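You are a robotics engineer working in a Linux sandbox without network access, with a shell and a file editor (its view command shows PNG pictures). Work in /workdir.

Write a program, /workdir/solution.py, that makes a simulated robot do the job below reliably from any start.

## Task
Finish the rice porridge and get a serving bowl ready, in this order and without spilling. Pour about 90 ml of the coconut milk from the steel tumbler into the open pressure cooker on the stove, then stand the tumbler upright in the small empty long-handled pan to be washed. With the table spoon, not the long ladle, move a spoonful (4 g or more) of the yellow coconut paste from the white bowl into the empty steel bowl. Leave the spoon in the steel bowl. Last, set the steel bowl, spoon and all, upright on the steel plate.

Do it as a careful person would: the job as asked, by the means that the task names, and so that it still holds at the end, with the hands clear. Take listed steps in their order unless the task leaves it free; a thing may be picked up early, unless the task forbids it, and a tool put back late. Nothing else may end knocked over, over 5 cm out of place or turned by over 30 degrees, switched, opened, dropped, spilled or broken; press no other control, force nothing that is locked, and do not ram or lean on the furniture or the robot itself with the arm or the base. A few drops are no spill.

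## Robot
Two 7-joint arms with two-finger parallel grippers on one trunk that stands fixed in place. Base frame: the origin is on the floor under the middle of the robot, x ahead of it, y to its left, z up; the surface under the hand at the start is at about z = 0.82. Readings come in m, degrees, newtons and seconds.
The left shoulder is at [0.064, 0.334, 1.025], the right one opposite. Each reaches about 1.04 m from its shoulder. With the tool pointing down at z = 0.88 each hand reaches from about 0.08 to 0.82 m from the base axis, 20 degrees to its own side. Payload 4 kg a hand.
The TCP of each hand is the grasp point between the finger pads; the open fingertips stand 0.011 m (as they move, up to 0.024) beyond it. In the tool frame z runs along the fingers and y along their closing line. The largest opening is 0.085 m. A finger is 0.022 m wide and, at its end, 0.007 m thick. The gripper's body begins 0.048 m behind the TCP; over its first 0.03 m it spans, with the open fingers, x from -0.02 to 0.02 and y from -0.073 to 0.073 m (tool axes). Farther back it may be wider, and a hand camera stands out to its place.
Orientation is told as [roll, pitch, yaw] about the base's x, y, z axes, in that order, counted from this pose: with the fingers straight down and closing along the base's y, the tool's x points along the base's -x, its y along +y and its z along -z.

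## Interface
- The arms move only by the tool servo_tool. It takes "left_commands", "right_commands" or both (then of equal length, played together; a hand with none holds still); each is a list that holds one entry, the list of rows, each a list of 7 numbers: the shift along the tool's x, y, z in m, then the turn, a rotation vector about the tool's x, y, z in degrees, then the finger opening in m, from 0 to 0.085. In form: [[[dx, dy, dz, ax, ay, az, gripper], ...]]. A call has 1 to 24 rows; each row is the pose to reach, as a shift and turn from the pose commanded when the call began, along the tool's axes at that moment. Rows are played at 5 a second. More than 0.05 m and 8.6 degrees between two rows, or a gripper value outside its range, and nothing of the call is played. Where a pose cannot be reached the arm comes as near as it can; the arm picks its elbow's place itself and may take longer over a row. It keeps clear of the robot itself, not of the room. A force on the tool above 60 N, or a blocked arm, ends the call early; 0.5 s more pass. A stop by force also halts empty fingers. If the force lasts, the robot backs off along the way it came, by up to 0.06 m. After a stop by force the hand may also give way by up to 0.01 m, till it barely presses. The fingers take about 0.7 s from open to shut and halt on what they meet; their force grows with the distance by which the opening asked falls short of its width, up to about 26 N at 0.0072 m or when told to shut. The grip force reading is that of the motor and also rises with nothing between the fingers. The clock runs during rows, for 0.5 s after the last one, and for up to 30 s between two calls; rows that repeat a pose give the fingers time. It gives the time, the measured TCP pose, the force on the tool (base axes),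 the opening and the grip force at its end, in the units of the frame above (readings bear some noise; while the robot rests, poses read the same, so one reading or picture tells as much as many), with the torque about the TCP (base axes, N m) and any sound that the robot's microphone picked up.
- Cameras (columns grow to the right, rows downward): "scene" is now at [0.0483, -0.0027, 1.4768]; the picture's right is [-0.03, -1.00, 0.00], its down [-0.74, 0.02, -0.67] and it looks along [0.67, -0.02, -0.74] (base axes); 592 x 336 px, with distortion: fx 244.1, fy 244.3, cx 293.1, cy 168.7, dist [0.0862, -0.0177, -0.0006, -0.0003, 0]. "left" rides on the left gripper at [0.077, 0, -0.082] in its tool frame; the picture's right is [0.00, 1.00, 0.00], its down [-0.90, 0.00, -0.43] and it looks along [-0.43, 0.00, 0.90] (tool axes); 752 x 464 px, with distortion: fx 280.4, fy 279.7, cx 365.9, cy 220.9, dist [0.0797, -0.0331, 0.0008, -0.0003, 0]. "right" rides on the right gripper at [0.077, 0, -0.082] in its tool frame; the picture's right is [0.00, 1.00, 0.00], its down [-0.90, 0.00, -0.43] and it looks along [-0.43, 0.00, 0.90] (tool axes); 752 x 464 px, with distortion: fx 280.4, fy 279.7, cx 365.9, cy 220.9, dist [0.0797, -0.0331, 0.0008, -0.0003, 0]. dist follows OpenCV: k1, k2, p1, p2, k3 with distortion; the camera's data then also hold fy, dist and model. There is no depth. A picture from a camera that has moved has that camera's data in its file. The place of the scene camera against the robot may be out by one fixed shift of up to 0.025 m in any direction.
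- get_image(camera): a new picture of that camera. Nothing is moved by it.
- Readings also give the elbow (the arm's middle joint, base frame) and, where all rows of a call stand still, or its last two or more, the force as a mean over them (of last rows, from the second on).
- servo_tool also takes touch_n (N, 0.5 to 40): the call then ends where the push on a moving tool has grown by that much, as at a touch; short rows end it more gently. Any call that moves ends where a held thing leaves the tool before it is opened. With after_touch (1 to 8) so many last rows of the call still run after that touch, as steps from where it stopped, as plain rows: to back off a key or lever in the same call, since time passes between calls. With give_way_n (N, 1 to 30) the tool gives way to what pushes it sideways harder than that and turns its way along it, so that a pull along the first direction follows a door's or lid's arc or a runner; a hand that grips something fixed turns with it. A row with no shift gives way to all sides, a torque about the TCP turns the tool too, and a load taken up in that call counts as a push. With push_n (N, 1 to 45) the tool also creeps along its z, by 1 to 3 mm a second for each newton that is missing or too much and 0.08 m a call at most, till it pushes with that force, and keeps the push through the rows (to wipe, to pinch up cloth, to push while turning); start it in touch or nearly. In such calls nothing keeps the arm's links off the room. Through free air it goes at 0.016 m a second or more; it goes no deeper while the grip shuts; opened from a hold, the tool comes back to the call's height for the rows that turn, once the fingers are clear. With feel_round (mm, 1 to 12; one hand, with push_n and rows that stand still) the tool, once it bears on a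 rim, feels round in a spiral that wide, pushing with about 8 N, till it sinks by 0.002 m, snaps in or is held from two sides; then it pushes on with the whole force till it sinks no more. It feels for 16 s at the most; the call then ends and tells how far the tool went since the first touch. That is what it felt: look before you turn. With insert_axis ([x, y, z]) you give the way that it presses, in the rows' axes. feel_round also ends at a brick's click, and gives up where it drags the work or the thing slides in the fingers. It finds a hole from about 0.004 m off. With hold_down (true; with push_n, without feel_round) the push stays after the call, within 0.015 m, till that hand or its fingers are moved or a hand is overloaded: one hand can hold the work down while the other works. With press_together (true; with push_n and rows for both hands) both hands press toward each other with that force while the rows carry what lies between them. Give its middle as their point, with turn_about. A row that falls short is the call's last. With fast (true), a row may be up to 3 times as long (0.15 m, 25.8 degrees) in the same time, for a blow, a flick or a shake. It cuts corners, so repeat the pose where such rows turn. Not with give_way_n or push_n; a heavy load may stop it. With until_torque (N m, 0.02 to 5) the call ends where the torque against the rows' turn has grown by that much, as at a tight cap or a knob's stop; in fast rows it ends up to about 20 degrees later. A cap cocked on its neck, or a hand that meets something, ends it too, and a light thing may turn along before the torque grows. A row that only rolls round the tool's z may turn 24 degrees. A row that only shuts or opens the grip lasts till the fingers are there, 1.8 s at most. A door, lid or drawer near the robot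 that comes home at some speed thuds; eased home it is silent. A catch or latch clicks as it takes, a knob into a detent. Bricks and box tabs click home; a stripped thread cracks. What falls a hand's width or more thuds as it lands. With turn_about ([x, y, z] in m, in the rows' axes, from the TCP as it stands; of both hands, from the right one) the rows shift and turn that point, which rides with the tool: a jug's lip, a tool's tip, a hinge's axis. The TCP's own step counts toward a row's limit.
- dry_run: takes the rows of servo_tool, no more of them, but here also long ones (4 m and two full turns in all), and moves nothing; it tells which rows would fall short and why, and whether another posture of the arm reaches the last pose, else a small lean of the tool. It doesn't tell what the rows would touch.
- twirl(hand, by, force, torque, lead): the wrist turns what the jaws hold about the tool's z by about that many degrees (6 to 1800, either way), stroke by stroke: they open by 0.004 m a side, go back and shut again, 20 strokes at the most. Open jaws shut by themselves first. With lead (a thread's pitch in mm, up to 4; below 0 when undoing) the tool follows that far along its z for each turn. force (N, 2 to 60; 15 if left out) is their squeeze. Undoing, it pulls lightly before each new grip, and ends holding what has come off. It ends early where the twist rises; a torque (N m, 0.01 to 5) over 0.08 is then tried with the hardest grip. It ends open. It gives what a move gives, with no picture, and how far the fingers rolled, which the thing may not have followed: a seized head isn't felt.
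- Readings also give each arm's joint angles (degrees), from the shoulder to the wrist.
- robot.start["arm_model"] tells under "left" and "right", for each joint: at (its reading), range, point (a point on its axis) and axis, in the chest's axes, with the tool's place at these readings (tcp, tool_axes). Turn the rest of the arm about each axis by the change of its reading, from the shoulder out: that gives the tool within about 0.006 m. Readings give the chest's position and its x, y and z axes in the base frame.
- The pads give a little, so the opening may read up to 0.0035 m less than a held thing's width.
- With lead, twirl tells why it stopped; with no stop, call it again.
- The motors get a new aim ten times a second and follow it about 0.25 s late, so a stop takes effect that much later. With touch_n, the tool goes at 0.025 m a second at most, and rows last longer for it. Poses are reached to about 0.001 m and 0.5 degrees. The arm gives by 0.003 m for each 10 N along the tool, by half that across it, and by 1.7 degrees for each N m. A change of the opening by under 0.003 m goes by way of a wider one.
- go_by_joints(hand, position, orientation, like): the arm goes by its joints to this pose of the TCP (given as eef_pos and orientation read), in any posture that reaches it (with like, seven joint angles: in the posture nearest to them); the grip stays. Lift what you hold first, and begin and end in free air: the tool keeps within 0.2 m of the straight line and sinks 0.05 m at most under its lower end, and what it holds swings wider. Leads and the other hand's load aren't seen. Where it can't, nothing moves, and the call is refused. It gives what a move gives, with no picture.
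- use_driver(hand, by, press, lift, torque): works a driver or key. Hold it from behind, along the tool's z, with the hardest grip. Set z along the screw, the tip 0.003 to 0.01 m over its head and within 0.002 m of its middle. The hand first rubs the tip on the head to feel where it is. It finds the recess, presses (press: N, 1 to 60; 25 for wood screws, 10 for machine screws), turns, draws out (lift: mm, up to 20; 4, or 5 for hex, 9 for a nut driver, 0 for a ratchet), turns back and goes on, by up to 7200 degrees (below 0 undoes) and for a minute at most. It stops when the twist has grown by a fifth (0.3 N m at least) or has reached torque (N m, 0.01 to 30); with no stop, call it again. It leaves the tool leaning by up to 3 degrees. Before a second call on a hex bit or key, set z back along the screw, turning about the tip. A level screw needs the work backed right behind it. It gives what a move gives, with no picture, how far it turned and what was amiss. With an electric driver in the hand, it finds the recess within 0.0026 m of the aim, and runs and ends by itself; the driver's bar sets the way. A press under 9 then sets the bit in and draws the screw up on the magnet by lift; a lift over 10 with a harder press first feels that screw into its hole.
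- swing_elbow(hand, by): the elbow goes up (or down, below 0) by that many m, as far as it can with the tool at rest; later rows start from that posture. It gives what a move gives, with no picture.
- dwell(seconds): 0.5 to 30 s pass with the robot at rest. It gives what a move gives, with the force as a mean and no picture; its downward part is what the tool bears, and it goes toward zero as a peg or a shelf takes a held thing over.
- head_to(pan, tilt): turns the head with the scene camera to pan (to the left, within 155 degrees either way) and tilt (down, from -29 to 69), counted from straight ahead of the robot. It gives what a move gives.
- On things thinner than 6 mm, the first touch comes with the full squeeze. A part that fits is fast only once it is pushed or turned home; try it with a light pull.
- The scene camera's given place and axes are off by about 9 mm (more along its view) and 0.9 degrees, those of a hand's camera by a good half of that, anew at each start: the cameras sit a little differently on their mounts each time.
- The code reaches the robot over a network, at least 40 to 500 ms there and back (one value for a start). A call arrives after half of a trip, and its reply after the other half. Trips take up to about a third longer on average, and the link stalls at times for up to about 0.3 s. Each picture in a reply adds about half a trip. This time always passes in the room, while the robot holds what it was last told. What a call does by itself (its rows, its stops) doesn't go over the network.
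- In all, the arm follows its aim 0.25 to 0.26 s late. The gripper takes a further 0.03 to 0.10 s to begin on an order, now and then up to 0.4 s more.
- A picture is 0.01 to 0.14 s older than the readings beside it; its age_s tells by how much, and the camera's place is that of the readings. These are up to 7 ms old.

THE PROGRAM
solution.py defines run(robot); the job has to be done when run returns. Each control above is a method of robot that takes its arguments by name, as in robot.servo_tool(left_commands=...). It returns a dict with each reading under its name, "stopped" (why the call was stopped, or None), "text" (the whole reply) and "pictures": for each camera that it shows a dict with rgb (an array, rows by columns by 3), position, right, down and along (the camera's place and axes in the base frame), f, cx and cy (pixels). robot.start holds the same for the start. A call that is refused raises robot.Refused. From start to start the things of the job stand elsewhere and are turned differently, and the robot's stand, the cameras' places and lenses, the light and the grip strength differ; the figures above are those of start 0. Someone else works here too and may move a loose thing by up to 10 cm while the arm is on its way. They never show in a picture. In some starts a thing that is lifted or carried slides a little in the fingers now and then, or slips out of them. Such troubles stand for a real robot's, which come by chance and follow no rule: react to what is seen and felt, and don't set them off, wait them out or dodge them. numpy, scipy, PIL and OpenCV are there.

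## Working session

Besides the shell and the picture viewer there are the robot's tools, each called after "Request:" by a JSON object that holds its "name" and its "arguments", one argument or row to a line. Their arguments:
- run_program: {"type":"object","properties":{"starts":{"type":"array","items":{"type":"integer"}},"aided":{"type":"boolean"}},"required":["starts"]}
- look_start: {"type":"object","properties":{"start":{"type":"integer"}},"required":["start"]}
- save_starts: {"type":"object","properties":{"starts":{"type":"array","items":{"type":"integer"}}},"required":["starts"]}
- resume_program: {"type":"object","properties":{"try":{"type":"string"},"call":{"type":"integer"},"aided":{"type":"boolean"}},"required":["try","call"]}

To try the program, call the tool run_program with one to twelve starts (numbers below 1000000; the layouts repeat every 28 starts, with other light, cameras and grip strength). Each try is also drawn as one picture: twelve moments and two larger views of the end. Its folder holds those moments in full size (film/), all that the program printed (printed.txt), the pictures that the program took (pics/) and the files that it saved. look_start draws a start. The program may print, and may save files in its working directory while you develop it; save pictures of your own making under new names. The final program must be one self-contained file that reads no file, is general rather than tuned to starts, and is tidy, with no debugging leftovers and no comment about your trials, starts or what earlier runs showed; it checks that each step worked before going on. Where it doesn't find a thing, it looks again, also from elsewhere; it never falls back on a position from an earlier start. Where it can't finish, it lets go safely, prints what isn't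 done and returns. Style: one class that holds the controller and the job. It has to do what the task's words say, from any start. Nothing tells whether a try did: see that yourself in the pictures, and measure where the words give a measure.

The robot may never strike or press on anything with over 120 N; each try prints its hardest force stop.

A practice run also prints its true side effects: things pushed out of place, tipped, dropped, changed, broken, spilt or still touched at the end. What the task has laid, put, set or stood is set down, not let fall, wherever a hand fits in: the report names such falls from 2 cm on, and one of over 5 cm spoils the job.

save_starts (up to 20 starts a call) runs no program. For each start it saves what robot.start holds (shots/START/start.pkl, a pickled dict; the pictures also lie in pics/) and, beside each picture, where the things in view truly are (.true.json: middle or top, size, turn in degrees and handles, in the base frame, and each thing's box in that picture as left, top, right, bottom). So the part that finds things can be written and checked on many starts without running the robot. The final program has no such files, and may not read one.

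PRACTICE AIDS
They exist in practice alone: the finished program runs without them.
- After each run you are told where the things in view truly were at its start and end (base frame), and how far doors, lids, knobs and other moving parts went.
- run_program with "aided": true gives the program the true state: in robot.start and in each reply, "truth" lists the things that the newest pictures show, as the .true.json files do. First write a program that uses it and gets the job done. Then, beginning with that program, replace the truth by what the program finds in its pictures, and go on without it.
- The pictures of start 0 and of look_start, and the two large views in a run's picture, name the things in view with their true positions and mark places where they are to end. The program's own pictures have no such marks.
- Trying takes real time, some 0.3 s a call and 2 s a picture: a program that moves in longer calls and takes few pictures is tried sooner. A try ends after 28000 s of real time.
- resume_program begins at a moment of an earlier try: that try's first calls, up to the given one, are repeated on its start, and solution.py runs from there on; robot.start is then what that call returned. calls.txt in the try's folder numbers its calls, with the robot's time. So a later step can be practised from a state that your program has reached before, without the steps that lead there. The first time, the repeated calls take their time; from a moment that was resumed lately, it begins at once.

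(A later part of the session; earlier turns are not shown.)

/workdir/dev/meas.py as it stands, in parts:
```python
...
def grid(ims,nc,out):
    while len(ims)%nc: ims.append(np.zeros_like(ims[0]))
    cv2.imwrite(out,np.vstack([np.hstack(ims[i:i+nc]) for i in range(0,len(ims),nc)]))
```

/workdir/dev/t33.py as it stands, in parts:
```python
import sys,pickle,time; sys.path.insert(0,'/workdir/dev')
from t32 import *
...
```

Request:
{"name": "run_program", "arguments": {
  "starts": [1018,1019,1020,1021,1022,1023,1024,1025,1026,1027,1028,1029]
}}

```text
start 1018: the program ran to its end; ended at 416 s after 226 calls; force stops 0; side effects: none; picture: runs/034_start1018/film.png
truly, at the start (base frame, m): tumbler of coconut milk middle [0.695, 0.021, 0.866], turned -100.0 degrees; pressure cooker middle [0.893, -0.042, 1.003], turned -90.0 degrees; milk pan middle [0.499, -0.421, 0.869], turned -166.0 degrees; spoon middle [0.35, 0.249, 0.829], turned 80.0 degrees; white bowl of coconut paste middle [0.393, 0.003, 0.85], turned -175.0 degrees; steel bowl middle [0.571, 0.25, 0.845], turned 119.0 degrees; steel plate top [0.45, -0.19, 0.821], turned -90.0 degrees; steel plate middle [0.45, -0.19, 0.83], turned -90.0 degrees
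truly, at the end (base frame, m): tumbler of coconut milk middle [0.574, -0.403, 0.871], turned 166.0 degrees; pressure cooker middle [0.893, -0.042, 1.003], turned -90.0 degrees; milk pan middle [0.499, -0.421, 0.869], turned -166.0 degrees; spoon middle [0.416, -0.224, 0.868], turned 47.0 degrees; white bowl of coconut paste middle [0.393, 0.003, 0.85], turned -174.0 degrees; steel bowl middle [0.449, -0.191, 0.849], turned 76.0 degrees; steel plate top [0.45, -0.19, 0.821], turned -90.0 degrees; ladle middle [0.418, -0.727, 0.825], turned -89.0 degrees; top left drawer unit drawer middle [0.564, 0.687, 0.708], slid to 0.0 (shut 0.0, open 0.475); onion middle [0.53, -0.98, 0.859], turned -90.0 degrees; right burner knob middle [0.766, -0.391, 0.873], turned to 0.0 degrees (shut 0.0, open 180.0)
truly, parts that move: top left drawer unit drawer slides from 0 (shut) to 475 (open) mm: 0 at the start, 0 to 0 on the way, 0 at the end; right burner knob turns from 0 (shut) to 180 (open) degrees: 0 at the start, 0 to 0 on the way, 0 at the end; lighter button slides from 0 (shut) to 14 (open) mm: -0 at the start, -0 to -0 on the way, -0 at the end; left burner knob turns from 0 (shut) to 180 (open) degrees: 0 at the start, 0 to 0 on the way, 0 at the end; left pot cupboard door turns from 0 (shut) to 108 (open) degrees: 0 at the start, 0 to 0 on the way, 0 at the end; right pot cupboard door turns from 0 (shut) to 108 (open) degrees: 0 at the start, 0 to 0 on the way, 0 at the end
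Poured 91 ml of coconut milk.
Trouble: the fingers have missed the spoon.
Moved about 15 g of coconut paste.
Trouble: the steel bowl has slipped out of the fingers.
The job is done.

start 1019: the program ran to its end; ended at 313 s after 156 calls; force stops 0; side effects: none; picture: runs/034_start1019/film.png
truly, at the start (base frame, m): tumbler of coconut milk middle [0.571, -0.172, 0.866], turned 51.0 degrees; pressure cooker middle [0.843, 0.008, 1.003], turned -90.0 degrees; milk pan middle [0.563, -0.426, 0.869], turned 84.0 degrees; spoon middle [0.352, 0.257, 0.829], turned -110.0 degrees; white bowl of coconut paste middle [0.526, 0.128, 0.85], turned -18.0 degrees; steel bowl middle [0.513, 0.326, 0.845], turned 24.0 degrees; steel plate top [0.368, -0.099, 0.821], turned 7.0 degrees; steel plate middle [0.368, -0.099, 0.83], turned 7.0 degrees; ladle middle [0.368, -0.677, 0.825], turned -89.0 degrees; right burner knob middle [0.716, -0.341, 0.873], turned to 0.0 degrees (shut 0.0, open 180.0)
truly, at the end (base frame, m): tumbler of coconut milk middle [0.552, -0.498, 0.871], turned 98.0 degrees; pressure cooker middle [0.843, 0.008, 1.003], turned -90.0 degrees; milk pan middle [0.563, -0.426, 0.869], turned 84.0 degrees; spoon middle [0.35, -0.049, 0.87], turned -63.0 degrees; white bowl of coconut paste middle [0.526, 0.128, 0.85], turned -18.0 degrees; steel bowl middle [0.373, -0.098, 0.849], turned 39.0 degrees; steel plate top [0.368, -0.099, 0.821], turned 7.0 degrees; ladle middle [0.368, -0.677, 0.825], turned -89.0 degrees; onion middle [0.48, -0.93, 0.859], turned -90.0 degrees; top left drawer unit drawer middle [0.514, 0.737, 0.708], slid to 0.0 (shut 0.0, open 0.475); right burner knob middle [0.716, -0.341, 0.873],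 turned to 0.0 degrees (shut 0.0, open 180.0); garlic bulb middle [0.51, -1.0, 0.846], turned -50.0 degrees
truly, parts that move: right burner knob turns from 0 (shut) to 180 (open) degrees: 0 at the start, 0 to 0 on the way, 0 at the end; top left drawer unit drawer slides from 0 (shut) to 475 (open) mm: 0 at the start, 0 to 0 on the way, 0 at the end; left burner knob turns from 0 (shut) to 180 (open) degrees: 0 at the start, 0 to 0 on the way, 0 at the end; lighter button slides from 0 (shut) to 14 (open) mm: -0 at the start, -0 to -0 on the way, -0 at the end; gas cock turns from 0 (shut) to 90 (open) degrees: 90 at the start, 90 to 90 on the way, 90 at the end; left pot cupboard door turns from 0 (shut) to 108 (open) degrees: 0 at the start, 0 to 0 on the way, 0 at the end; right pot cupboard door turns from 0 (shut) to 108 (open) degrees: 0 at the start, 0 to 0 on the way, 0 at the end
Poured 94 ml of coconut milk.
Moved about 8 g of coconut paste.
The job is done.

start 1020: the program ran to its end; ended at 393 s after 198 calls; force stops 0; side effects: milk tumbler tipped; spilled 20 ml or g; milk tumbler was dropped, not set down; something was spilt; picture: runs/034_start1020/film.png
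truly, at the start (base frame, m): tumbler of coconut milk middle [0.564, 0.015, 0.866], turned -176.0 degrees; pressure cooker middle [0.893, 0.058, 1.003], turned -90.0 degrees; milk pan middle [0.57, -0.497, 0.869], turned -98.0 degrees; spoon middle [0.397, 0.313, 0.829], turned -150.0 degrees; white bowl of coconut paste middle [0.441, 0.049, 0.85], turned -3.0 degrees; steel bowl middle [0.524, 0.515, 0.845], turned -40.0 degrees; steel plate top [0.425, -0.158, 0.821], turned 102.0 degrees; steel plate middle [0.425, -0.158, 0.83], turned 102.0 degrees; ladle middle [0.418, -0.627, 0.825], turned -89.0 degrees
truly, at the end (base frame, m): tumbler of coconut milk middle [0.474, -0.301, 0.85], turned 165.0 degrees; pressure cooker middle [0.893, 0.058, 1.003], turned -90.0 degrees; milk pan middle [0.57, -0.497, 0.869], turned -98.0 degrees; spoon middle [0.397, 0.313, 0.829], turned -150.0 degrees; white bowl of coconut paste middle [0.441, 0.052, 0.85], turned -3.0 degrees; steel bowl middle [0.524, 0.515, 0.845], turned -40.0 degrees; steel plate top [0.425, -0.158, 0.821], turned 101.0 degrees; ladle middle [0.418, -0.627, 0.825], turned -89.0 degrees; onion middle [0.53, -0.88, 0.859], turned -90.0 degrees; garlic bulb middle [0.56, -0.95, 0.846], turned -50.0 degrees; ginger root middle [0.46, -0.94, 0.834], turned -10.0 degrees; top left drawer unit drawer middle [0.564, 0.787, 0.708], slid to 0.0 (shut 0.0, open 0.475)
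truly, parts that move: top left drawer unit drawer slides from 0 (shut) to 475 (open) mm: 0 at the start, 0 to 0 on the way, 0 at the end; left burner knob turns from 0 (shut) to 180 (open) degrees: 0 at the start, 0 to 0 on the way, 0 at the end; right burner knob turns from 0 (shut) to 180 (open) degrees: 0 at the start, 0 to 0 on the way, 0 at the end; lighter button slides from 0 (shut) to 14 (open) mm: -0 at the start, -0 to -0 on the way, -0 at the end; right pot cupboard door turns from 0 (shut) to 108 (open) degrees: 0 at the start, 0 to 0 on the way, 0 at the end
Poured 86 ml of coconut milk.
Trouble: the tumbler has slipped out of the fingers.
Trouble: there is no free way for the right hand.
Trouble: there is no free way for the right hand.
Trouble: the fingers met something on their way to the tumbler.
Trouble: the tumbler is not to be seen.
Trouble: the tumbler is not to be seen.
Not done: stand the tumbler in the pan; move a spoonful of paste into the steel bowl; leave the spoon in the steel bowl; set the steel bowl on the plate.

start 1021: the program ran to its end; ended at 298 s after 147 calls; force stops 0; side effects: none; picture: runs/034_start1021/film.png
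truly, at the start (base frame, m): tumbler of coconut milk middle [0.579, -0.185, 0.866], turned 95.0 degrees; pressure cooker middle [0.843, -0.042, 1.003], turned -90.0 degrees; milk pan middle [0.519, -0.425, 0.869], turned 168.0 degrees; spoon middle [0.322, 0.162, 0.829], turned -105.0 degrees; white bowl of coconut paste middle [0.54, 0.05, 0.85], turned -90.0 degrees; steel bowl middle [0.399, 0.436, 0.845], turned 156.0 degrees; steel plate top [0.377, -0.156, 0.821], turned -10.0 degrees; steel plate middle [0.377, -0.156, 0.83], turned -10.0 degrees; right burner knob middle [0.716, -0.391, 0.873], turned to 0.0 degrees (shut 0.0, open 180.0)
truly, at the end (base frame, m): tumbler of coconut milk middle [0.592, -0.444, 0.871], turned 96.0 degrees; pressure cooker middle [0.843, -0.042, 1.003], turned -90.0 degrees; milk pan middle [0.519, -0.425, 0.869], turned 168.0 degrees; spoon middle [0.333, -0.13, 0.869], turned -30.0 degrees; white bowl of coconut paste middle [0.54, 0.05, 0.85], turned -90.0 degrees; steel bowl middle [0.377, -0.158, 0.849], turned -174.0 degrees; steel plate top [0.377, -0.156, 0.821], turned -10.0 degrees; ladle middle [0.368, -0.727, 0.825], turned -89.0 degrees; right burner knob middle [0.716, -0.391, 0.873], turned to 0.0 degrees (shut 0.0, open 180.0); top left drawer unit drawer middle [0.514, 0.687, 0.708], slid to 0.0 (shut 0.0, open 0.475); onion middle [0.48, -0.98, 0.859], turned -90.0 degrees
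truly, parts that move: right burner knob turns from 0 (shut) to 180 (open) degrees: 0 at the start, 0 to 0 on the way, 0 at the end; top left drawer unit drawer slides from 0 (shut) to 475 (open) mm: 0 at the start, 0 to 0 on the way, 0 at the end; left burner knob turns from 0 (shut) to 180 (open) degrees: 0 at the start, 0 to 0 on the way, 0 at the end; lighter button slides from 0 (shut) to 14 (open) mm: -0 at the start, -0 to -0 on the way, -0 at the end; gas cock turns from 0 (shut) to 90 (open) degrees: 90 at the start, 90 to 90 on the way, 90 at the end; left pot cupboard door turns from 0 (shut) to 108 (open) degrees: 0 at the start, 0 to 0 on the way, 0 at the end; second left drawer unit drawer slides from 0 (shut) to 475 (open) mm: 0 at the start, 0 to 0 on the way, 0 at the end; right pot cupboard door turns from 0 (shut) to 108 (open) degrees: 0 at the start, 0 to 0 on the way, 0 at the end
Poured 94 ml of coconut milk.
Moved about 10 g of coconut paste.
The job is done.

start 1022: the program ran to its end; ended at 310 s after 157 calls; force stops 0; side effects: none; picture: runs/034_start1022/film.png
truly, at the start (base frame, m): tumbler of coconut milk middle [0.645, -0.105, 0.866], turned -35.0 degrees; pressure cooker middle [0.893, 0.008, 1.003], turned -90.0 degrees; milk pan middle [0.661, -0.456, 0.869], turned -84.0 degrees; spoon middle [0.373, 0.051, 0.829], turned -99.0 degrees; white bowl of coconut paste middle [0.544, 0.281, 0.85], turned -97.0 degrees; steel bowl middle [0.567, 0.501, 0.845], turned 56.0 degrees; steel plate top [0.421, -0.228, 0.821], turned -77.0 degrees; steel plate middle [0.421, -0.228, 0.83], turned -77.0 degrees; ladle middle [0.418, -0.677, 0.825], turned -89.0 degrees
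truly, at the end (base frame, m): tumbler of coconut milk middle [0.656, -0.381, 0.871], turned -169.0 degrees; pressure cooker middle [0.893, 0.008, 1.003], turned -90.0 degrees; milk pan middle [0.661, -0.456, 0.869], turned -84.0 degrees; spoon middle [0.465, -0.194, 0.87], turned -141.0 degrees; white bowl of coconut paste middle [0.544, 0.281, 0.85], turned -97.0 degrees; steel bowl middle [0.422, -0.228, 0.849], turned -24.0 degrees; steel plate top [0.421, -0.228, 0.821], turned -77.0 degrees; ladle middle [0.418, -0.677, 0.825], turned -89.0 degrees; onion middle [0.53, -0.93, 0.859], turned -90.0 degrees; top left drawer unit drawer middle [0.564, 0.737, 0.708], slid to 0.0 (shut 0.0, open 0.475); garlic bulb middle [0.56, -1.0, 0.846], turned -50.0 degrees
truly, parts that move: top left drawer unit drawer slides from 0 (shut) to 475 (open) mm: 0 at the start, 0 to 0 on the way, 0 at the end; right burner knob turns from 0 (shut) to 180 (open) degrees: 0 at the start, 0 to 0 on the way, 0 at the end; lighter button slides from 0 (shut) to 14 (open) mm: -0 at the start, -0 to -0 on the way, -0 at the end; left burner knob turns from 0 (shut) to 180 (open) degrees: 0 at the start, 0 to 0 on the way, 0 at the end; right pot cupboard door turns from 0 (shut) to 108 (open) degrees: 0 at the start, 0 to 0 on the way, 0 at the end; left pot cupboard door turns from 0 (shut) to 108 (open) degrees: 0 at the start, 0 to 0 on the way, 0 at the end; second left drawer unit drawer slides from 0 (shut) to 475 (open) mm: 0 at the start, 0 to 0 on the way, 0 at the end; left store cupboard door turns from 0 (shut) to 108 (open) degrees: 0 at the start, 0 to 0 on the way, 0 at the end
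Poured 93 ml of coconut milk.
Moved about 14 g of coconut paste.
The job is done.

start 1023: the program ran to its end; ended at 297 s after 147 calls; force stops 0; side effects: none; picture: runs/034_start1023/film.png
truly, at the start (base frame, m): tumbler of coconut milk middle [0.666, -0.126, 0.866], turned -88.0 degrees; pressure cooker middle [0.843, 0.008, 1.003], turned -90.0 degrees; milk pan middle [0.565, -0.45, 0.869], turned -108.0 degrees; spoon middle [0.353, 0.068, 0.829], turned -32.0 degrees; white bowl of coconut paste middle [0.547, 0.19, 0.85], turned -7.0 degrees; steel bowl middle [0.444, 0.382, 0.845], turned 41.0 degrees; steel plate top [0.4, -0.14, 0.821], turned -90.0 degrees; right burner knob middle [0.716, -0.341, 0.873], turned to 0.0 degrees (shut 0.0, open 180.0); lighter button middle [0.767, -0.182, 0.916], slid to -0.0 (shut 0.0, open 0.014); steel plate middle [0.4, -0.14, 0.83], turned -90.0 degrees; gas lighter middle [0.855, -0.189, 0.915], turned -94.0 degrees; ladle middle [0.368, -0.677, 0.825], turned -89.0 degrees
truly, at the end (base frame, m): tumbler of coconut milk middle [0.591, -0.377, 0.871], turned -145.0 degrees; pressure cooker middle [0.843, 0.008, 1.003], turned -90.0 degrees; milk pan middle [0.565, -0.45, 0.869], turned -108.0 degrees; spoon middle [0.444, -0.116, 0.869], turned -151.0 degrees; white bowl of coconut paste middle [0.547, 0.19, 0.85], turned -7.0 degrees; steel bowl middle [0.399, -0.14, 0.849], turned -10.0 degrees; steel plate top [0.4, -0.14, 0.821], turned -90.0 degrees; ladle middle [0.368, -0.677, 0.825], turned -89.0 degrees; onion middle [0.48, -0.93, 0.859], turned -90.0 degrees; top left drawer unit drawer middle [0.514, 0.737, 0.708], slid to 0.0 (shut 0.0, open 0.475);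 right burner knob middle [0.716, -0.341, 0.873], turned to 0.0 degrees (shut 0.0, open 180.0); garlic bulb middle [0.51, -1.0, 0.846], turned -50.0 degrees
truly, parts that move: right burner knob turns from 0 (shut) to 180 (open) degrees: 0 at the start, 0 to 0 on the way, 0 at the end; lighter button slides from 0 (shut) to 14 (open) mm: -0 at the start, -0 to -0 on the way, -0 at the end; top left drawer unit drawer slides from 0 (shut) to 475 (open) mm: 0 at the start, 0 to 0 on the way, 0 at the end; left burner knob turns from 0 (shut) to 180 (open) degrees: 0 at the start, 0 to 0 on the way, 0 at the end; right pot cupboard door turns from 0 (shut) to 108 (open) degrees: 0 at the start, 0 to 0 on the way, 0 at the end; left pot cupboard door turns from 0 (shut) to 108 (open) degrees: 0 at the start, 0 to 0 on the way, 0 at the end; second left drawer unit drawer slides from 0 (shut) to 475 (open) mm: 0 at the start, 0 to 0 on the way, 0 at the end
Poured 90 ml of coconut milk.
Moved about 16 g of coconut paste.
The job is done.

start 1024: the program ran to its end; ended at 397 s after 186 calls; force stops 0; side effects: none; picture: runs/034_start1024/film.png
truly, at the start (base frame, m): tumbler of coconut milk middle [0.629, -0.083, 0.866], turned -116.0 degrees; pressure cooker middle [0.893, -0.042, 1.003], turned -90.0 degrees; milk pan middle [0.619, -0.522, 0.869], turned -125.0 degrees; spoon middle [0.387, 0.114, 0.829], turned 86.0 degrees; white bowl of coconut paste middle [0.59, 0.05, 0.85], turned -90.0 degrees; steel bowl middle [0.52, 0.442, 0.845], turned 166.0 degrees; steel plate top [0.403, -0.158, 0.821], turned 89.0 degrees; steel plate middle [0.403, -0.158, 0.83], turned 89.0 degrees
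truly, at the end (base frame, m): tumbler of coconut milk middle [0.664, -0.458, 0.871], turned 80.0 degrees; pressure cooker middle [0.893, -0.042, 1.003], turned -90.0 degrees; milk pan middle [0.619, -0.522, 0.869], turned -125.0 degrees; spoon middle [0.383, -0.109, 0.87], turned -68.0 degrees; white bowl of coconut paste middle [0.59, 0.05, 0.85], turned -90.0 degrees; steel bowl middle [0.404, -0.16, 0.849], turned 21.0 degrees; steel plate top [0.403, -0.158, 0.821], turned 89.0 degrees; ladle middle [0.418, -0.727, 0.825], turned -89.0 degrees; top left drawer unit drawer middle [0.564, 0.687, 0.708], slid to 0.0 (shut 0.0, open 0.475); onion middle [0.53, -0.98, 0.859], turned -90.0 degrees; right burner knob middle [0.766, -0.391, 0.873], turned to 0.0 degrees (shut 0.0, open 180.0)
truly, parts that move: top left drawer unit drawer slides from 0 (shut) to 475 (open) mm: 0 at the start, 0 to 0 on the way, 0 at the end; right burner knob turns from 0 (shut) to 180 (open) degrees: 0 at the start, 0 to 0 on the way, 0 at the end; lighter button slides from 0 (shut) to 14 (open) mm: -0 at the start, -0 to -0 on the way, -0 at the end; left burner knob turns from 0 (shut) to 180 (open) degrees: 0 at the start, 0 to 0 on the way, 0 at the end; left pot cupboard door turns from 0 (shut) to 108 (open) degrees: 0 at the start, 0 to 0 on the way, 0 at the end; right pot cupboard door turns from 0 (shut) to 108 (open) degrees: 0 at the start, 0 to 0 on the way, 0 at the end; second left drawer unit drawer slides from 0 (shut) to 475 (open) mm: 0 at the start, 0 to 0 on the way, 0 at the end
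Poured 90 ml of coconut milk.
Trouble: the spoon has slipped out of the fingers.
Moved about 11 g of coconut paste.
The job is done.

start 1025: the program ran to its end; ended at 341 s after 155 calls; force stops 0; side effects: none; picture: runs/034_start1025/film.png
truly, at the start (base frame, m): tumbler of coconut milk middle [0.696, -0.041, 0.866], turned 66.0 degrees; pressure cooker middle [0.893, 0.008, 1.003], turned -90.0 degrees; milk pan middle [0.665, -0.329, 0.869], turned -96.0 degrees; spoon middle [0.411, 0.373, 0.829], turned -105.0 degrees; white bowl of coconut paste middle [0.575, 0.114, 0.85], turned -175.0 degrees; steel bowl middle [0.586, 0.303, 0.845], turned -177.0 degrees; steel plate top [0.403, -0.096, 0.821], turned -87.0 degrees; steel plate middle [0.403, -0.096, 0.83], turned -87.0 degrees; ladle middle [0.418, -0.677, 0.825], turned -89.0 degrees
truly, at the end (base frame, m): tumbler of coconut milk middle [0.677, -0.254, 0.871], turned 10.0 degrees; pressure cooker middle [0.893, 0.008, 1.003], turned -90.0 degrees; milk pan middle [0.665, -0.329, 0.869], turned -96.0 degrees; spoon middle [0.45, -0.07, 0.87], turned -149.0 degrees; white bowl of coconut paste middle [0.575, 0.114, 0.85], turned -175.0 degrees; steel bowl middle [0.403, -0.097, 0.849], turned 123.0 degrees; steel plate top [0.403, -0.096, 0.821], turned -87.0 degrees; ladle middle [0.418, -0.677, 0.825], turned -89.0 degrees; onion middle [0.53, -0.93, 0.859], turned -90.0 degrees; top left drawer unit drawer middle [0.564, 0.737, 0.708], slid to 0.0 (shut 0.0, open 0.475); garlic bulb middle [0.56, -1.0, 0.846], turned -50.0 degrees
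truly, parts that move: top left drawer unit drawer slides from 0 (shut) to 475 (open) mm: 0 at the start, 0 to 0 on the way, 0 at the end; left burner knob turns from 0 (shut) to 180 (open) degrees: 0 at the start, 0 to 0 on the way, 0 at the end; right burner knob turns from 0 (shut) to 180 (open) degrees: 0 at the start, 0 to 0 on the way, 0 at the end; lighter button slides from 0 (shut) to 14 (open) mm: -0 at the start, -0 to -0 on the way, -0 at the end; left pot cupboard door turns from 0 (shut) to 108 (open) degrees: 0 at the start, 0 to 0 on the way, 0 at the end; second left drawer unit drawer slides from 0 (shut) to 475 (open) mm: 0 at the start, 0 to 0 on the way, 0 at the end; right pot cupboard door turns from 0 (shut) to 108 (open) degrees: 0 at the start, 0 to 0 on the way, 0 at the end
Poured 90 ml of coconut milk.
Moved about 13 g of coconut paste.
The job is done.

start 1026: the program ran to its end; ended at 459 s after 252 calls; force stops 0; side effects: none; picture: runs/034_start1026/film.png
truly, at the start (base frame, m): tumbler of coconut milk middle [0.464, 0.041, 0.866], turned -8.0 degrees; pressure cooker middle [0.843, 0.008, 1.003], turned -90.0 degrees; milk pan middle [0.587, -0.355, 0.869], turned -90.0 degrees; spoon middle [0.369, 0.032, 0.829], turned -96.0 degrees; white bowl of coconut paste middle [0.512, 0.216, 0.85], turned 163.0 degrees; steel bowl middle [0.347, 0.406, 0.845], turned -119.0 degrees; steel plate top [0.374, -0.23, 0.821], turned -96.0 degrees; steel plate middle [0.374, -0.23, 0.83], turned -96.0 degrees; ladle middle [0.368, -0.677, 0.825], turned -89.0 degrees; right burner knob middle [0.716, -0.341, 0.873], turned to 0.0 degrees (shut 0.0, open 180.0)
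truly, at the end (base frame, m): tumbler of coconut milk middle [0.588, -0.278, 0.871], turned -156.0 degrees; pressure cooker middle [0.843, 0.008, 1.003], turned -90.0 degrees; milk pan middle [0.587, -0.355, 0.869], turned -90.0 degrees; spoon middle [0.344, -0.194, 0.868], turned -58.0 degrees; white bowl of coconut paste middle [0.512, 0.216, 0.85], turned 163.0 degrees; steel bowl middle [0.375, -0.231, 0.849], turned -114.0 degrees; steel plate top [0.374, -0.23, 0.821], turned -96.0 degrees; ladle middle [0.368, -0.677, 0.825], turned -89.0 degrees; onion middle [0.48, -0.93, 0.859], turned -90.0 degrees; top left drawer unit drawer middle [0.514, 0.737, 0.708], slid to 0.0 (shut 0.0, open 0.475); right burner knob middle [0.716, -0.341, 0.873], turned to 0.0 degrees (shut 0.0, open 180.0); garlic bulb middle [0.51, -1.0, 0.846], turned -50.0 degrees
truly, parts that move: right burner knob turns from 0 (shut) to 180 (open) degrees: 0 at the start, 0 to 0 on the way, 0 at the end; top left drawer unit drawer slides from 0 (shut) to 475 (open) mm: 0 at the start, 0 to 0 on the way, 0 at the end; left burner knob turns from 0 (shut) to 180 (open) degrees: 0 at the start, 0 to 0 on the way, 0 at the end; lighter button slides from 0 (shut) to 14 (open) mm: -0 at the start, -0 to -0 on the way, -0 at the end; right pot cupboard door turns from 0 (shut) to 108 (open) degrees: 0 at the start, 0 to 0 on the way, 0 at the end; left pot cupboard door turns from 0 (shut) to 108 (open) degrees: 0 at the start, 0 to 0 on the way, 0 at the end; second left drawer unit drawer slides from 0 (shut) to 475 (open) mm: 0 at the start, 0 to 0 on the way, 0 at the end; left store cupboard door turns from 0 (shut) to 108 (open) degrees: 0 at the start, 0 to 0 on the way, 0 at the end
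Poured 89 ml of coconut milk.
Moved about 13 g of coconut paste.
Trouble: the steel bowl met something over the plate.
Trouble: the steel bowl met something over the plate.
Trouble: the fingers have missed the steel bowl.
The job is done.

start 1027: the program ran to its end; ended at 313 s after 151 calls; force stops 0; side effects: none; picture: runs/034_start1027/film.png
truly, at the start (base frame, m): tumbler of coconut milk middle [0.6, -0.079, 0.866], turned 73.0 degrees; pressure cooker middle [0.843, 0.008, 1.003], turned -90.0 degrees; milk pan middle [0.587, -0.355, 0.869], turned -90.0 degrees; spoon middle [0.352, 0.09, 0.829], turned 126.0 degrees; white bowl of coconut paste middle [0.523, 0.076, 0.85], turned 112.0 degrees; steel bowl middle [0.433, 0.433, 0.845], turned -164.0 degrees; steel plate top [0.4, -0.14, 0.821], turned -90.0 degrees; right burner knob middle [0.716, -0.341, 0.873], turned to 0.0 degrees (shut 0.0, open 180.0); lighter button middle [0.767, -0.182, 0.916], slid to -0.0 (shut 0.0, open 0.014); steel plate middle [0.4, -0.14, 0.83], turned -90.0 degrees; gas lighter middle [0.855, -0.189, 0.915], turned -94.0 degrees; ladle middle [0.368, -0.677, 0.825], turned -89.0 degrees
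truly, at the end (base frame, m): tumbler of coconut milk middle [0.594, -0.28, 0.871], turned 32.0 degrees; pressure cooker middle [0.843, 0.008, 1.003], turned -90.0 degrees; milk pan middle [0.587, -0.355, 0.869], turned -90.0 degrees; spoon middle [0.377, -0.094, 0.869], turned -62.0 degrees; white bowl of coconut paste middle [0.523, 0.076, 0.85], turned 112.0 degrees; steel bowl middle [0.403, -0.14, 0.849], turned 35.0 degrees; steel plate top [0.4, -0.14, 0.821], turned -90.0 degrees; ladle middle [0.368, -0.677, 0.825], turned -89.0 degrees; onion middle [0.48, -0.93, 0.859], turned -90.0 degrees; top left drawer unit drawer middle [0.514, 0.737, 0.708], slid to 0.0 (shut 0.0, open 0.475); right burner knob middle [0.716, -0.341, 0.873], turned to 0.0 degrees (shut 0.0, open 180.0); garlic bulb middle [0.51, -1.0, 0.846], turned -50.0 degrees
truly, parts that move: right burner knob turns from 0 (shut) to 180 (open) degrees: 0 at the start, 0 to 0 on the way, 0 at the end; lighter button slides from 0 (shut) to 14 (open) mm: -0 at the start, -0 to -0 on the way, -0 at the end; top left drawer unit drawer slides from 0 (shut) to 475 (open) mm: 0 at the start, 0 to 0 on the way, 0 at the end; left burner knob turns from 0 (shut) to 180 (open) degrees: 0 at the start, 0 to 0 on the way, 0 at the end; right pot cupboard door turns from 0 (shut) to 108 (open) degrees: 0 at the start, 0 to 0 on the way, 0 at the end; left pot cupboard door turns from 0 (shut) to 108 (open) degrees: 0 at the start, 0 to 0 on the way, 0 at the end; second left drawer unit drawer slides from 0 (shut) to 475 (open) mm: 0 at the start, 0 to 0 on the way, 0 at the end
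Poured 88 ml of coconut milk.
Moved about 9 g of coconut paste.
The job is done.

start 1028: the program ran to its end; ended at 316 s after 148 calls; force stops 0; side effects: none; picture: runs/034_start1028/film.png
truly, at the start (base frame, m): tumbler of coconut milk middle [0.661, 0.046, 0.866], turned 167.0 degrees; pressure cooker middle [0.843, 0.008, 1.003], turned -90.0 degrees; milk pan middle [0.615, -0.396, 0.869], turned -99.0 degrees; spoon middle [0.345, 0.118, 0.829], turned 82.0 degrees; white bowl of coconut paste middle [0.468, -0.045, 0.85], turned -79.0 degrees; steel bowl middle [0.445, 0.382, 0.845], turned -129.0 degrees; steel plate top [0.366, -0.283, 0.821], turned -98.0 degrees; steel plate middle [0.366, -0.283, 0.83], turned -98.0 degrees; ladle middle [0.368, -0.677, 0.825], turned -89.0 degrees; right burner knob middle [0.716, -0.341, 0.873], turned to 0.0 degrees (shut 0.0, open 180.0)
truly, at the end (base frame, m): tumbler of coconut milk middle [0.632, -0.323, 0.871], turned 99.0 degrees; pressure cooker middle [0.843, 0.008, 1.003], turned -90.0 degrees; milk pan middle [0.615, -0.396, 0.869], turned -99.0 degrees; spoon middle [0.321, -0.262, 0.869], turned -23.0 degrees; white bowl of coconut paste middle [0.468, -0.045, 0.85], turned -79.0 degrees; steel bowl middle [0.369, -0.283, 0.849], turned -74.0 degrees; steel plate top [0.366, -0.283, 0.821], turned -98.0 degrees; ladle middle [0.368, -0.677, 0.825], turned -89.0 degrees; onion middle [0.48, -0.93, 0.859], turned -90.0 degrees; top left drawer unit drawer middle [0.514, 0.737, 0.708], slid to 0.0 (shut 0.0, open 0.475); right burner knob middle [0.716, -0.341, 0.873], turned to 0.0 degrees (shut 0.0, open 180.0); garlic bulb middle [0.51, -1.0, 0.846], turned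 -50.0 degrees
truly, parts that move: right burner knob turns from 0 (shut) to 180 (open) degrees: 0 at the start, 0 to 0 on the way, 0 at the end; top left drawer unit drawer slides from 0 (shut) to 475 (open) mm: 0 at the start, 0 to 0 on the way, 0 at the end; left burner knob turns from 0 (shut) to 180 (open) degrees: 0 at the start, 0 to 0 on the way, 0 at the end; lighter button slides from 0 (shut) to 14 (open) mm: -0 at the start, -0 to -0 on the way, -0 at the end; right pot cupboard door turns from 0 (shut) to 108 (open) degrees: 0 at the start, 0 to 0 on the way, 0 at the end; left pot cupboard door turns from 0 (shut) to 108 (open) degrees: 0 at the start, 0 to 0 on the way, 0 at the end; second left drawer unit drawer slides from 0 (shut) to 475 (open) mm: 0 at the start, 0 to 0 on the way, 0 at the end; left store cupboard door turns from 0 (shut) to 108 (open) degrees: 0 at the start, 0 to 0 on the way, 0 at the end
Poured 92 ml of coconut milk.
Moved about 8 g of coconut paste.
The job is done.

start 1029: the program ran to its end; ended at 309 s after 158 calls; force stops 0; side effects: none; picture: runs/034_start1029/film.png
truly, at the start (base frame, m): tumbler of coconut milk middle [0.693, 0.061, 0.866], turned -37.0 degrees; pressure cooker middle [0.893, 0.008, 1.003], turned -90.0 degrees; milk pan middle [0.666, -0.436, 0.869], turned -82.0 degrees; spoon middle [0.387, 0.228, 0.829], turned 75.0 degrees; white bowl of coconut paste middle [0.533, 0.069, 0.85], turned -75.0 degrees; steel bowl middle [0.584, 0.456, 0.845], turned -50.0 degrees; steel plate top [0.42, -0.241, 0.821], turned -105.0 degrees; steel plate middle [0.42, -0.241, 0.83], turned -105.0 degrees; ladle middle [0.418, -0.677, 0.825], turned -89.0 degrees
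truly, at the end (base frame, m): tumbler of coconut milk middle [0.659, -0.359, 0.871], turned -89.0 degrees; pressure cooker middle [0.893, 0.008, 1.003], turned -90.0 degrees; milk pan middle [0.666, -0.436, 0.869], turned -82.0 degrees; spoon middle [0.389, -0.201, 0.87], turned -53.0 degrees; white bowl of coconut paste middle [0.533, 0.069, 0.85], turned -75.0 degrees; steel bowl middle [0.421, -0.244, 0.849], turned 178.0 degrees; steel plate top [0.42, -0.241, 0.821], turned -105.0 degrees; ladle middle [0.418, -0.677, 0.825], turned -89.0 degrees; onion middle [0.53, -0.93, 0.859], turned -90.0 degrees; top left drawer unit drawer middle [0.564, 0.737, 0.708], slid to 0.0 (shut 0.0, open 0.475); garlic bulb middle [0.56, -1.0, 0.846], turned -50.0 degrees
truly, parts that move: top left drawer unit drawer slides from 0 (shut) to 475 (open) mm: 0 at the start, 0 to 0 on the way, 0 at the end; left burner knob turns from 0 (shut) to 180 (open) degrees: 0 at the start, 0 to 0 on the way, 0 at the end; right burner knob turns from 0 (shut) to 180 (open) degrees: 0 at the start, 0 to 0 on the way, 0 at the end; lighter button slides from 0 (shut) to 14 (open) mm: -0 at the start, -0 to -0 on the way, -0 at the end; left pot cupboard door turns from 0 (shut) to 108 (open) degrees: 0 at the start, 0 to 0 on the way, 0 at the end; right pot cupboard door turns from 0 (shut) to 108 (open) degrees: 0 at the start, 0 to 0 on the way, 0 at the end; second left drawer unit drawer slides from 0 (shut) to 475 (open) mm: 0 at the start, 0 to 0 on the way, 0 at the end; left store cupboard door turns from 0 (shut) to 108 (open) degrees: 0 at the start, 0 to 0 on the way, 0 at the end
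Poured 96 ml of coconut milk.
Moved about 11 g of coconut paste.
The job is done.
```

```bash
cd /workdir && cat > dev/mp2.py <<'E'
"""python3 dev/mp2.py run out cols scale first last: the program's own pictures by call number"""
import sys,glob,cv2; sys.path.insert(0,'/workdir/dev'); import pv
F=[f for f in sorted(glob.glob('/workdir/runs/%s/pics/*.png'%sys.argv[1])) if int(sys.argv[5])<=int(f.split('/')[-1][:3])<=int(sys.argv[6])]
s=float(sys.argv[4])
pv.grid([cv2.putText(cv2.resize(cv2.imread(f)[...,::-1],None,fx=s,fy=s,interpolation=cv2.INTER_AREA),f.split('/')[-1][:3],(3,16),0,.6,(255,255,0),2) for f in F],int(sys.argv[3]),sys.argv[2])
E
awk '$4!="dry_run"{printf "%s:%s:%s ",$1,$2,substr($4,1,5)}' runs/034_start1020/calls.txt | fold -w 200 | sed -n 3,16p; python3 dev/mp2.py 034_start1020 out/a.png 4 0.42 44 160
```

```text
2.7:servo 32:94.0:dwell 33:94.3:get_i 34:96.2:servo 35:97.6:dwell 36:97.9:get_i 37:102.0:servo 38:104.1:servo 39:106.8:servo 40:108.2:dwell 41:108.4:get_i 42:110.3:dwell 43:110.5:get_i 45:116.4:servo 
46:117.7:dwell 47:118.0:get_i 48:122.4:servo 49:127.0:servo 50:132.7:dwell 51:134.7:servo 52:138.9:servo 53:140.3:dwell 54:140.6:get_i 56:144.6:servo 57:145.9:servo 58:147.5:servo 59:148.8:dwell 60:14
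9.1:get_i 62:152.2:servo 63:153.6:dwell 64:153.8:get_i 65:156.2:servo 66:157.5:dwell 67:157.8:get_i 69:161.2:servo 70:162.6:dwell 71:162.8:get_i 72:165.5:servo 73:166.9:dwell 74:167.1:get_i 76:171.6:s
ervo 77:177.1:go_by 78:178.1:servo 79:179.4:dwell 80:179.7:get_i 82:184.3:servo 83:185.7:dwell 84:185.9:get_i 85:188.4:servo 86:189.8:dwell 87:190.0:get_i 88:191.4:servo 89:192.7:dwell 90:193.0:get_i 
92:196.0:servo 93:197.3:dwell 94:197.6:get_i 95:199.9:servo 96:201.3:dwell 97:201.5:get_i 99:204.9:servo 100:206.3:dwell 101:206.5:get_i 102:209.1:servo 103:210.4:dwell 104:210.7:get_i 106:215.0:servo
 107:221.1:go_by 108:223.7:servo 109:225.1:dwell 110:225.3:get_i 111:228.9:servo 112:230.2:dwell 113:230.5:get_i 114:234.4:servo 115:235.8:dwell 116:236.0:get_i 117:238.9:servo 118:240.3:dwell 119:240
.5:get_i 120:247.6:go_by 122:253.5:servo 123:254.9:dwell 124:255.2:get_i 125:257.0:servo 126:258.3:dwell 127:258.6:get_i 128:262.7:servo 129:264.6:servo 131:269.1:servo 132:275.3:go_by 133:276.2:servo
 134:277.6:dwell 135:277.8:get_i 137:283.7:servo 138:285.1:dwell 139:285.4:get_i 140:287.7:servo 141:289.0:dwell 142:289.3:get_i 144:292.6:servo 145:293.9:dwell 146:294.2:get_i 147:296.7:servo 148:298
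.1:dwell 149:298.4:get_i 151:301.4:servo 152:307.3:go_by 153:310.1:servo 154:311.4:dwell 155:311.7:get_i 156:315.1:servo 157:316.4:dwell 158:316.7:get_i 159:320.6:servo 160:322.0:dwell 161:322.2:get_i
 162:325.2:servo 163:326.6:dwell 164:326.8:get_i 165:333.6:go_by 166:334.8:servo 167:336.2:dwell 168:336.4:get_i 170:342.5:servo 171:343.8:dwell 172:344.1:get_i 173:346.4:servo 174:347.8:dwell 175:348
.0:get_i 177:351.2:servo 178:352.6:dwell 179:352.8:get_i 180:355.4:servo 181:356.7:dwell 182:357.0:get_i 184:360.2:servo 185:366.1:go_by 186:369.2:servo 187:370.6:dwell 188:370.8:get_i 189:374.2:servo
 190:375.5:dwell 191:375.8:get_i 192:379.8:servo 193:381.1:dwell 194:381.4:get_i 195:384.4:servo 196:385.8:dwell 197:386.0:get_i 198:392.5:go_by 
```

View /workdir/out/a.png

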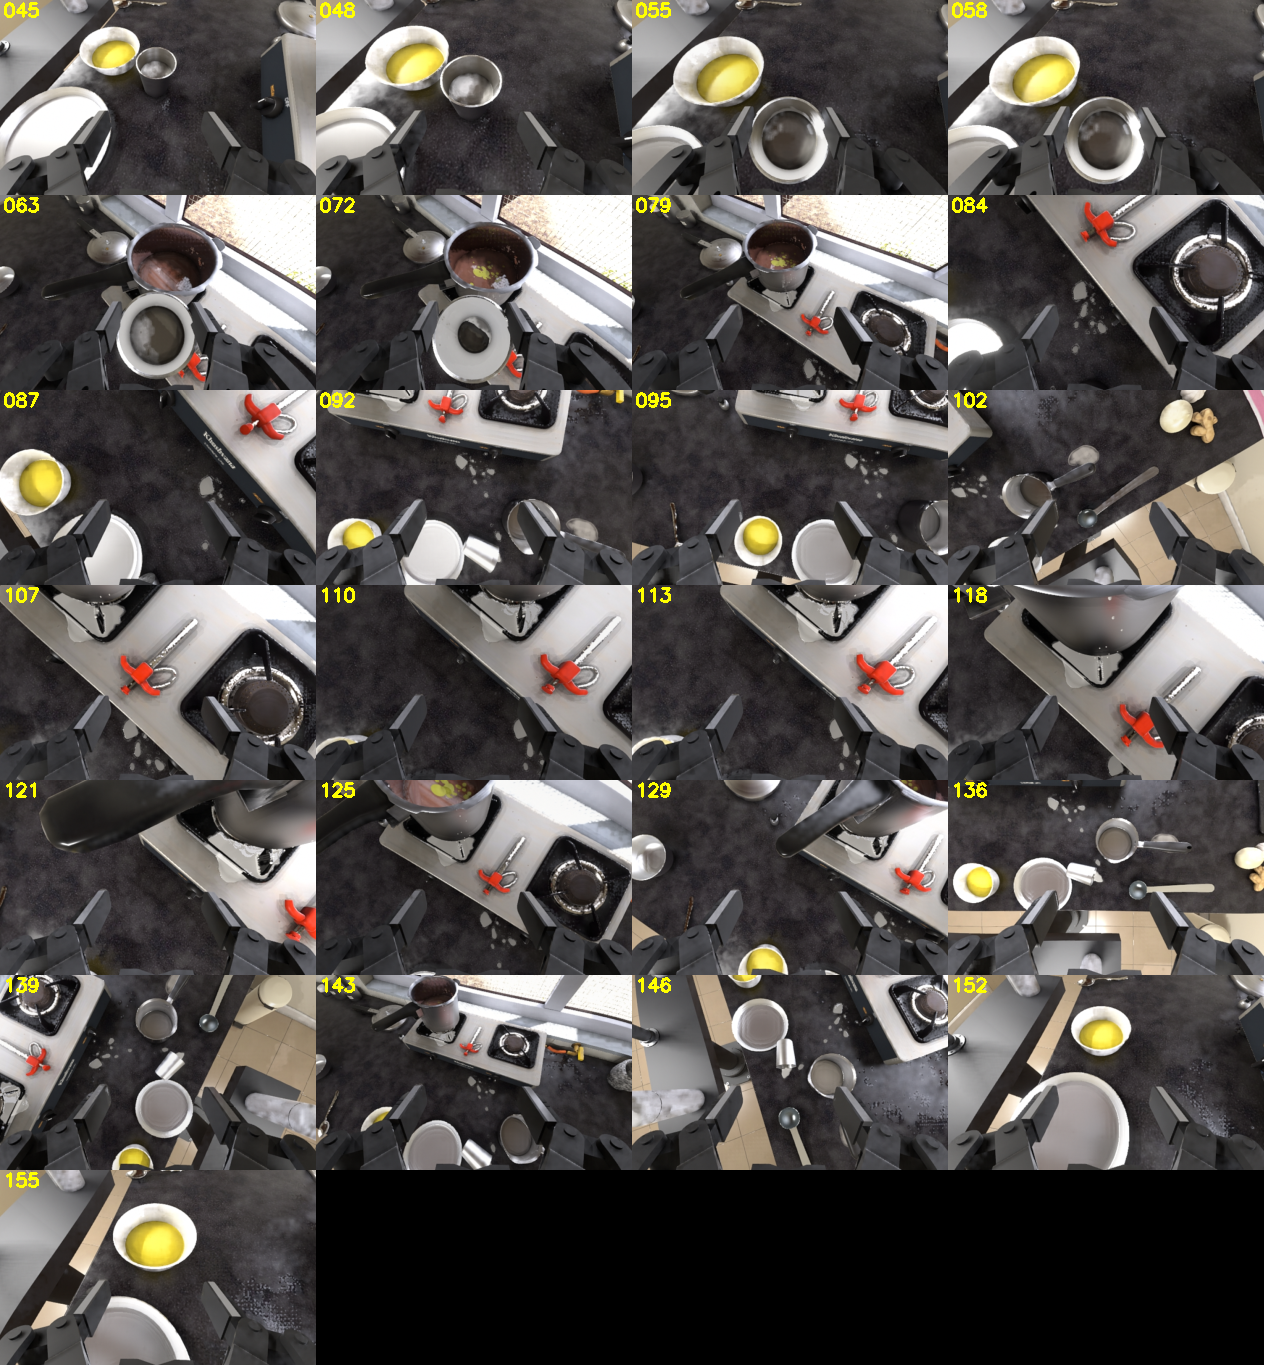

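View /workdir/runs/034_start1020/film.png

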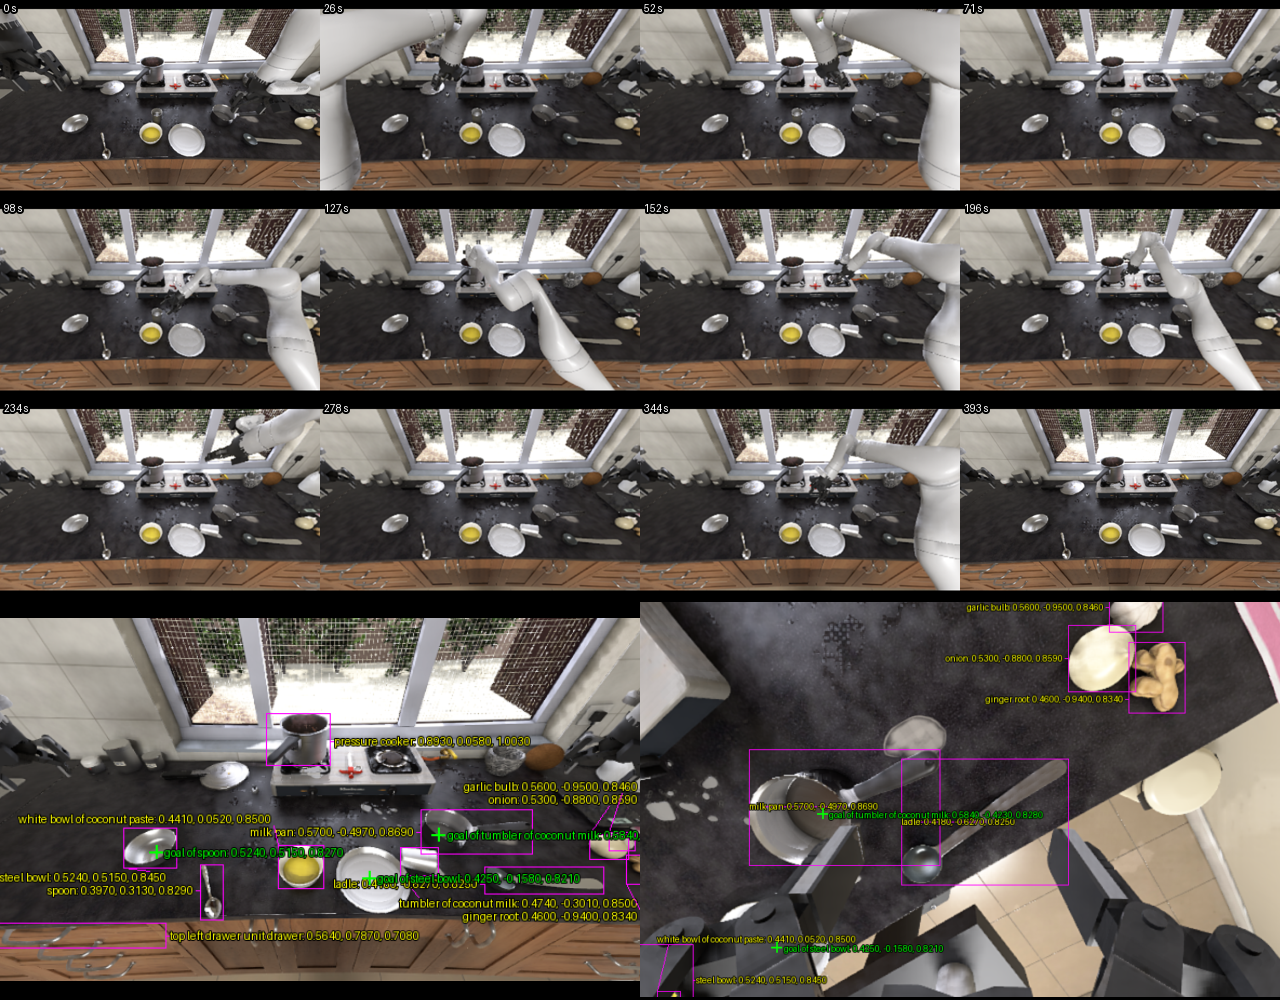

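```bash
cd /workdir && cat > solution.py <<'E'
def run(robot):
    print(robot.start['text'][:1500])
E
python3 dev/mp2.py 034_start1020 out/a.png 3 0.56 14 34
```

```text
(no output)
```

Request:
{"name": "resume_program", "arguments": {
  "try": "034_start1020",
  "call": 56
}}

```text
start 1020: the program ran to its end; ended at 145 s after 0 calls; force stops 0; side effects: milk tumbler tipped; spilled 20 ml or g; milk tumbler was dropped, not set down; something was spilt; picture: runs/035_start1020/film.png
truly, at the start (base frame, m): tumbler of coconut milk middle [0.564, 0.015, 0.866], turned -176.0 degrees; pressure cooker middle [0.893, 0.058, 1.003], turned -90.0 degrees; milk pan middle [0.57, -0.497, 0.869], turned -98.0 degrees; spoon middle [0.397, 0.313, 0.829], turned -150.0 degrees; white bowl of coconut paste middle [0.441, 0.049, 0.85], turned -3.0 degrees; steel bowl middle [0.524, 0.515, 0.845], turned -40.0 degrees; steel plate top [0.425, -0.158, 0.821], turned 102.0 degrees; steel plate middle [0.425, -0.158, 0.83], turned 102.0 degrees; ladle middle [0.418, -0.627, 0.825], turned -89.0 degrees
truly, at the end (base frame, m): tumbler of coconut milk middle [0.479, -0.299, 0.851], turned 167.0 degrees; pressure cooker middle [0.893, 0.058, 1.003], turned -90.0 degrees; milk pan middle [0.57, -0.497, 0.869], turned -98.0 degrees; spoon middle [0.397, 0.313, 0.829], turned -150.0 degrees; white bowl of coconut paste middle [0.441, 0.049, 0.85], turned -3.0 degrees; steel bowl middle [0.524, 0.515, 0.845], turned -40.0 degrees; steel plate top [0.425, -0.158, 0.821], turned 101.0 degrees; lighter button middle [0.817, -0.133, 0.916], slid to -0.0 (shut 0.0, open 0.014); gas lighter middle [0.906, -0.139, 0.915], turned -94.0 degrees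; left burner knob middle [0.766, 0.02, 0.873], turned to 0.0 degrees (shut 0.0, open 180.0); gas stove middle [0.924, -0.146, 0.867], turned -90.0 degrees; left pan support middle [0.944, 0.05, 0.919], turned -90.0 degrees; right burner knob middle [0.766, -0.291, 0.873], turned to 0.0 degrees (shut 0.0, open 180.0); right burner head middle [0.943, -0.321, 0.914], turned -90.0 degrees; right pan support middle [0.943, -0.321, 0.919], turned -90.0 degrees; top left drawer unit drawer middle [0.564, 0.787, 0.708], slid to 0.0 (shut 0.0, open 0.475)
truly, parts that move: top left drawer unit drawer slides from 0 (shut) to 475 (open) mm: 0 at the start, 0 to 0 on the way, 0 at the end; left burner knob turns from 0 (shut) to 180 (open) degrees: 0 at the start, 0 to 0 on the way, 0 at the end; right burner knob turns from 0 (shut) to 180 (open) degrees: 0 at the start, 0 to 0 on the way, 0 at the end; lighter button slides from 0 (shut) to 14 (open) mm: -0 at the start, -0 to -0 on the way, -0 at the end
time: 144.6
left_eef_pos: [0.5302, 0.6499, 1.1201]
left_orientation: [0.1, 9.7, -145.2]
left_force: [0.0, 0.2, 0.0]
left_ft_torque: [0.03, -0.01, 0.0]
left_gripper_width: 0.085
left_grasp_force: 0.0
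left_joint angles: [-36.8, 29.1, -4.8, 55.0, 2.6, 86.2, -2.0]
left_elbow: [0.2235, 0.4573, 1.393]
right_eef_pos: [0.7613, -0.0899, 1.2012]
right_orientation: [-0.7, 53.5, -149.8]
right_force: [0.4, 0.9, 1.6]
right_ft_torque: [-0.11, 0.16, 0.04]
right_gripper_width: 0.0
right_grasp_force: 13.7
right_joint angles: [4.1, 27.4, -15.2, 66.1, -11.2, 36.0, 22.2]
right_elbow: [0.2519, -0.3219, 1.3988]
right joints allow a turn about the tool's z of: [220.0, -190.0]
chest position: [-0.0002, 0.0001, 1.025]
chest axes: [[1.0, -0.0001, 0.0001], [0.0001, 1.0, 0.0], [-0.0001, 0.0, 1.0]]
head pan, tilt: [-0.5, 42.7]
heard: thud
stopped in row 8 (right hand): the held thing left the tool; the commanded pose is now the measured one
```

```bash
cd /workdir && cp dev/final_v7.py solution.py; python3 - <<'E'
import cv2,numpy as np,glob
d='runs/034_start1020/pics/'
F=sorted(glob.glob(d+'*_right.png')); print([f[-13:-10] for f in F][:14])
ims=[cv2.imread(d+n+'_right.png') for n in ('063','072','079')]
s=[f for f in F if 25<int(f[-13:-10])<40][-2]
ims=[cv2.imread(s)]+ims
cv2.imwrite('out/a.png',np.vstack([np.hstack([i[:,60:700] for i in ims[:2]]),np.hstack([i[:,60:700] for i in ims[2:]])]))
E
```

```text
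['000', '024', '028', '032', '036', '045', '048', '055', '058', '063', '072', '079', '084', '087']
```

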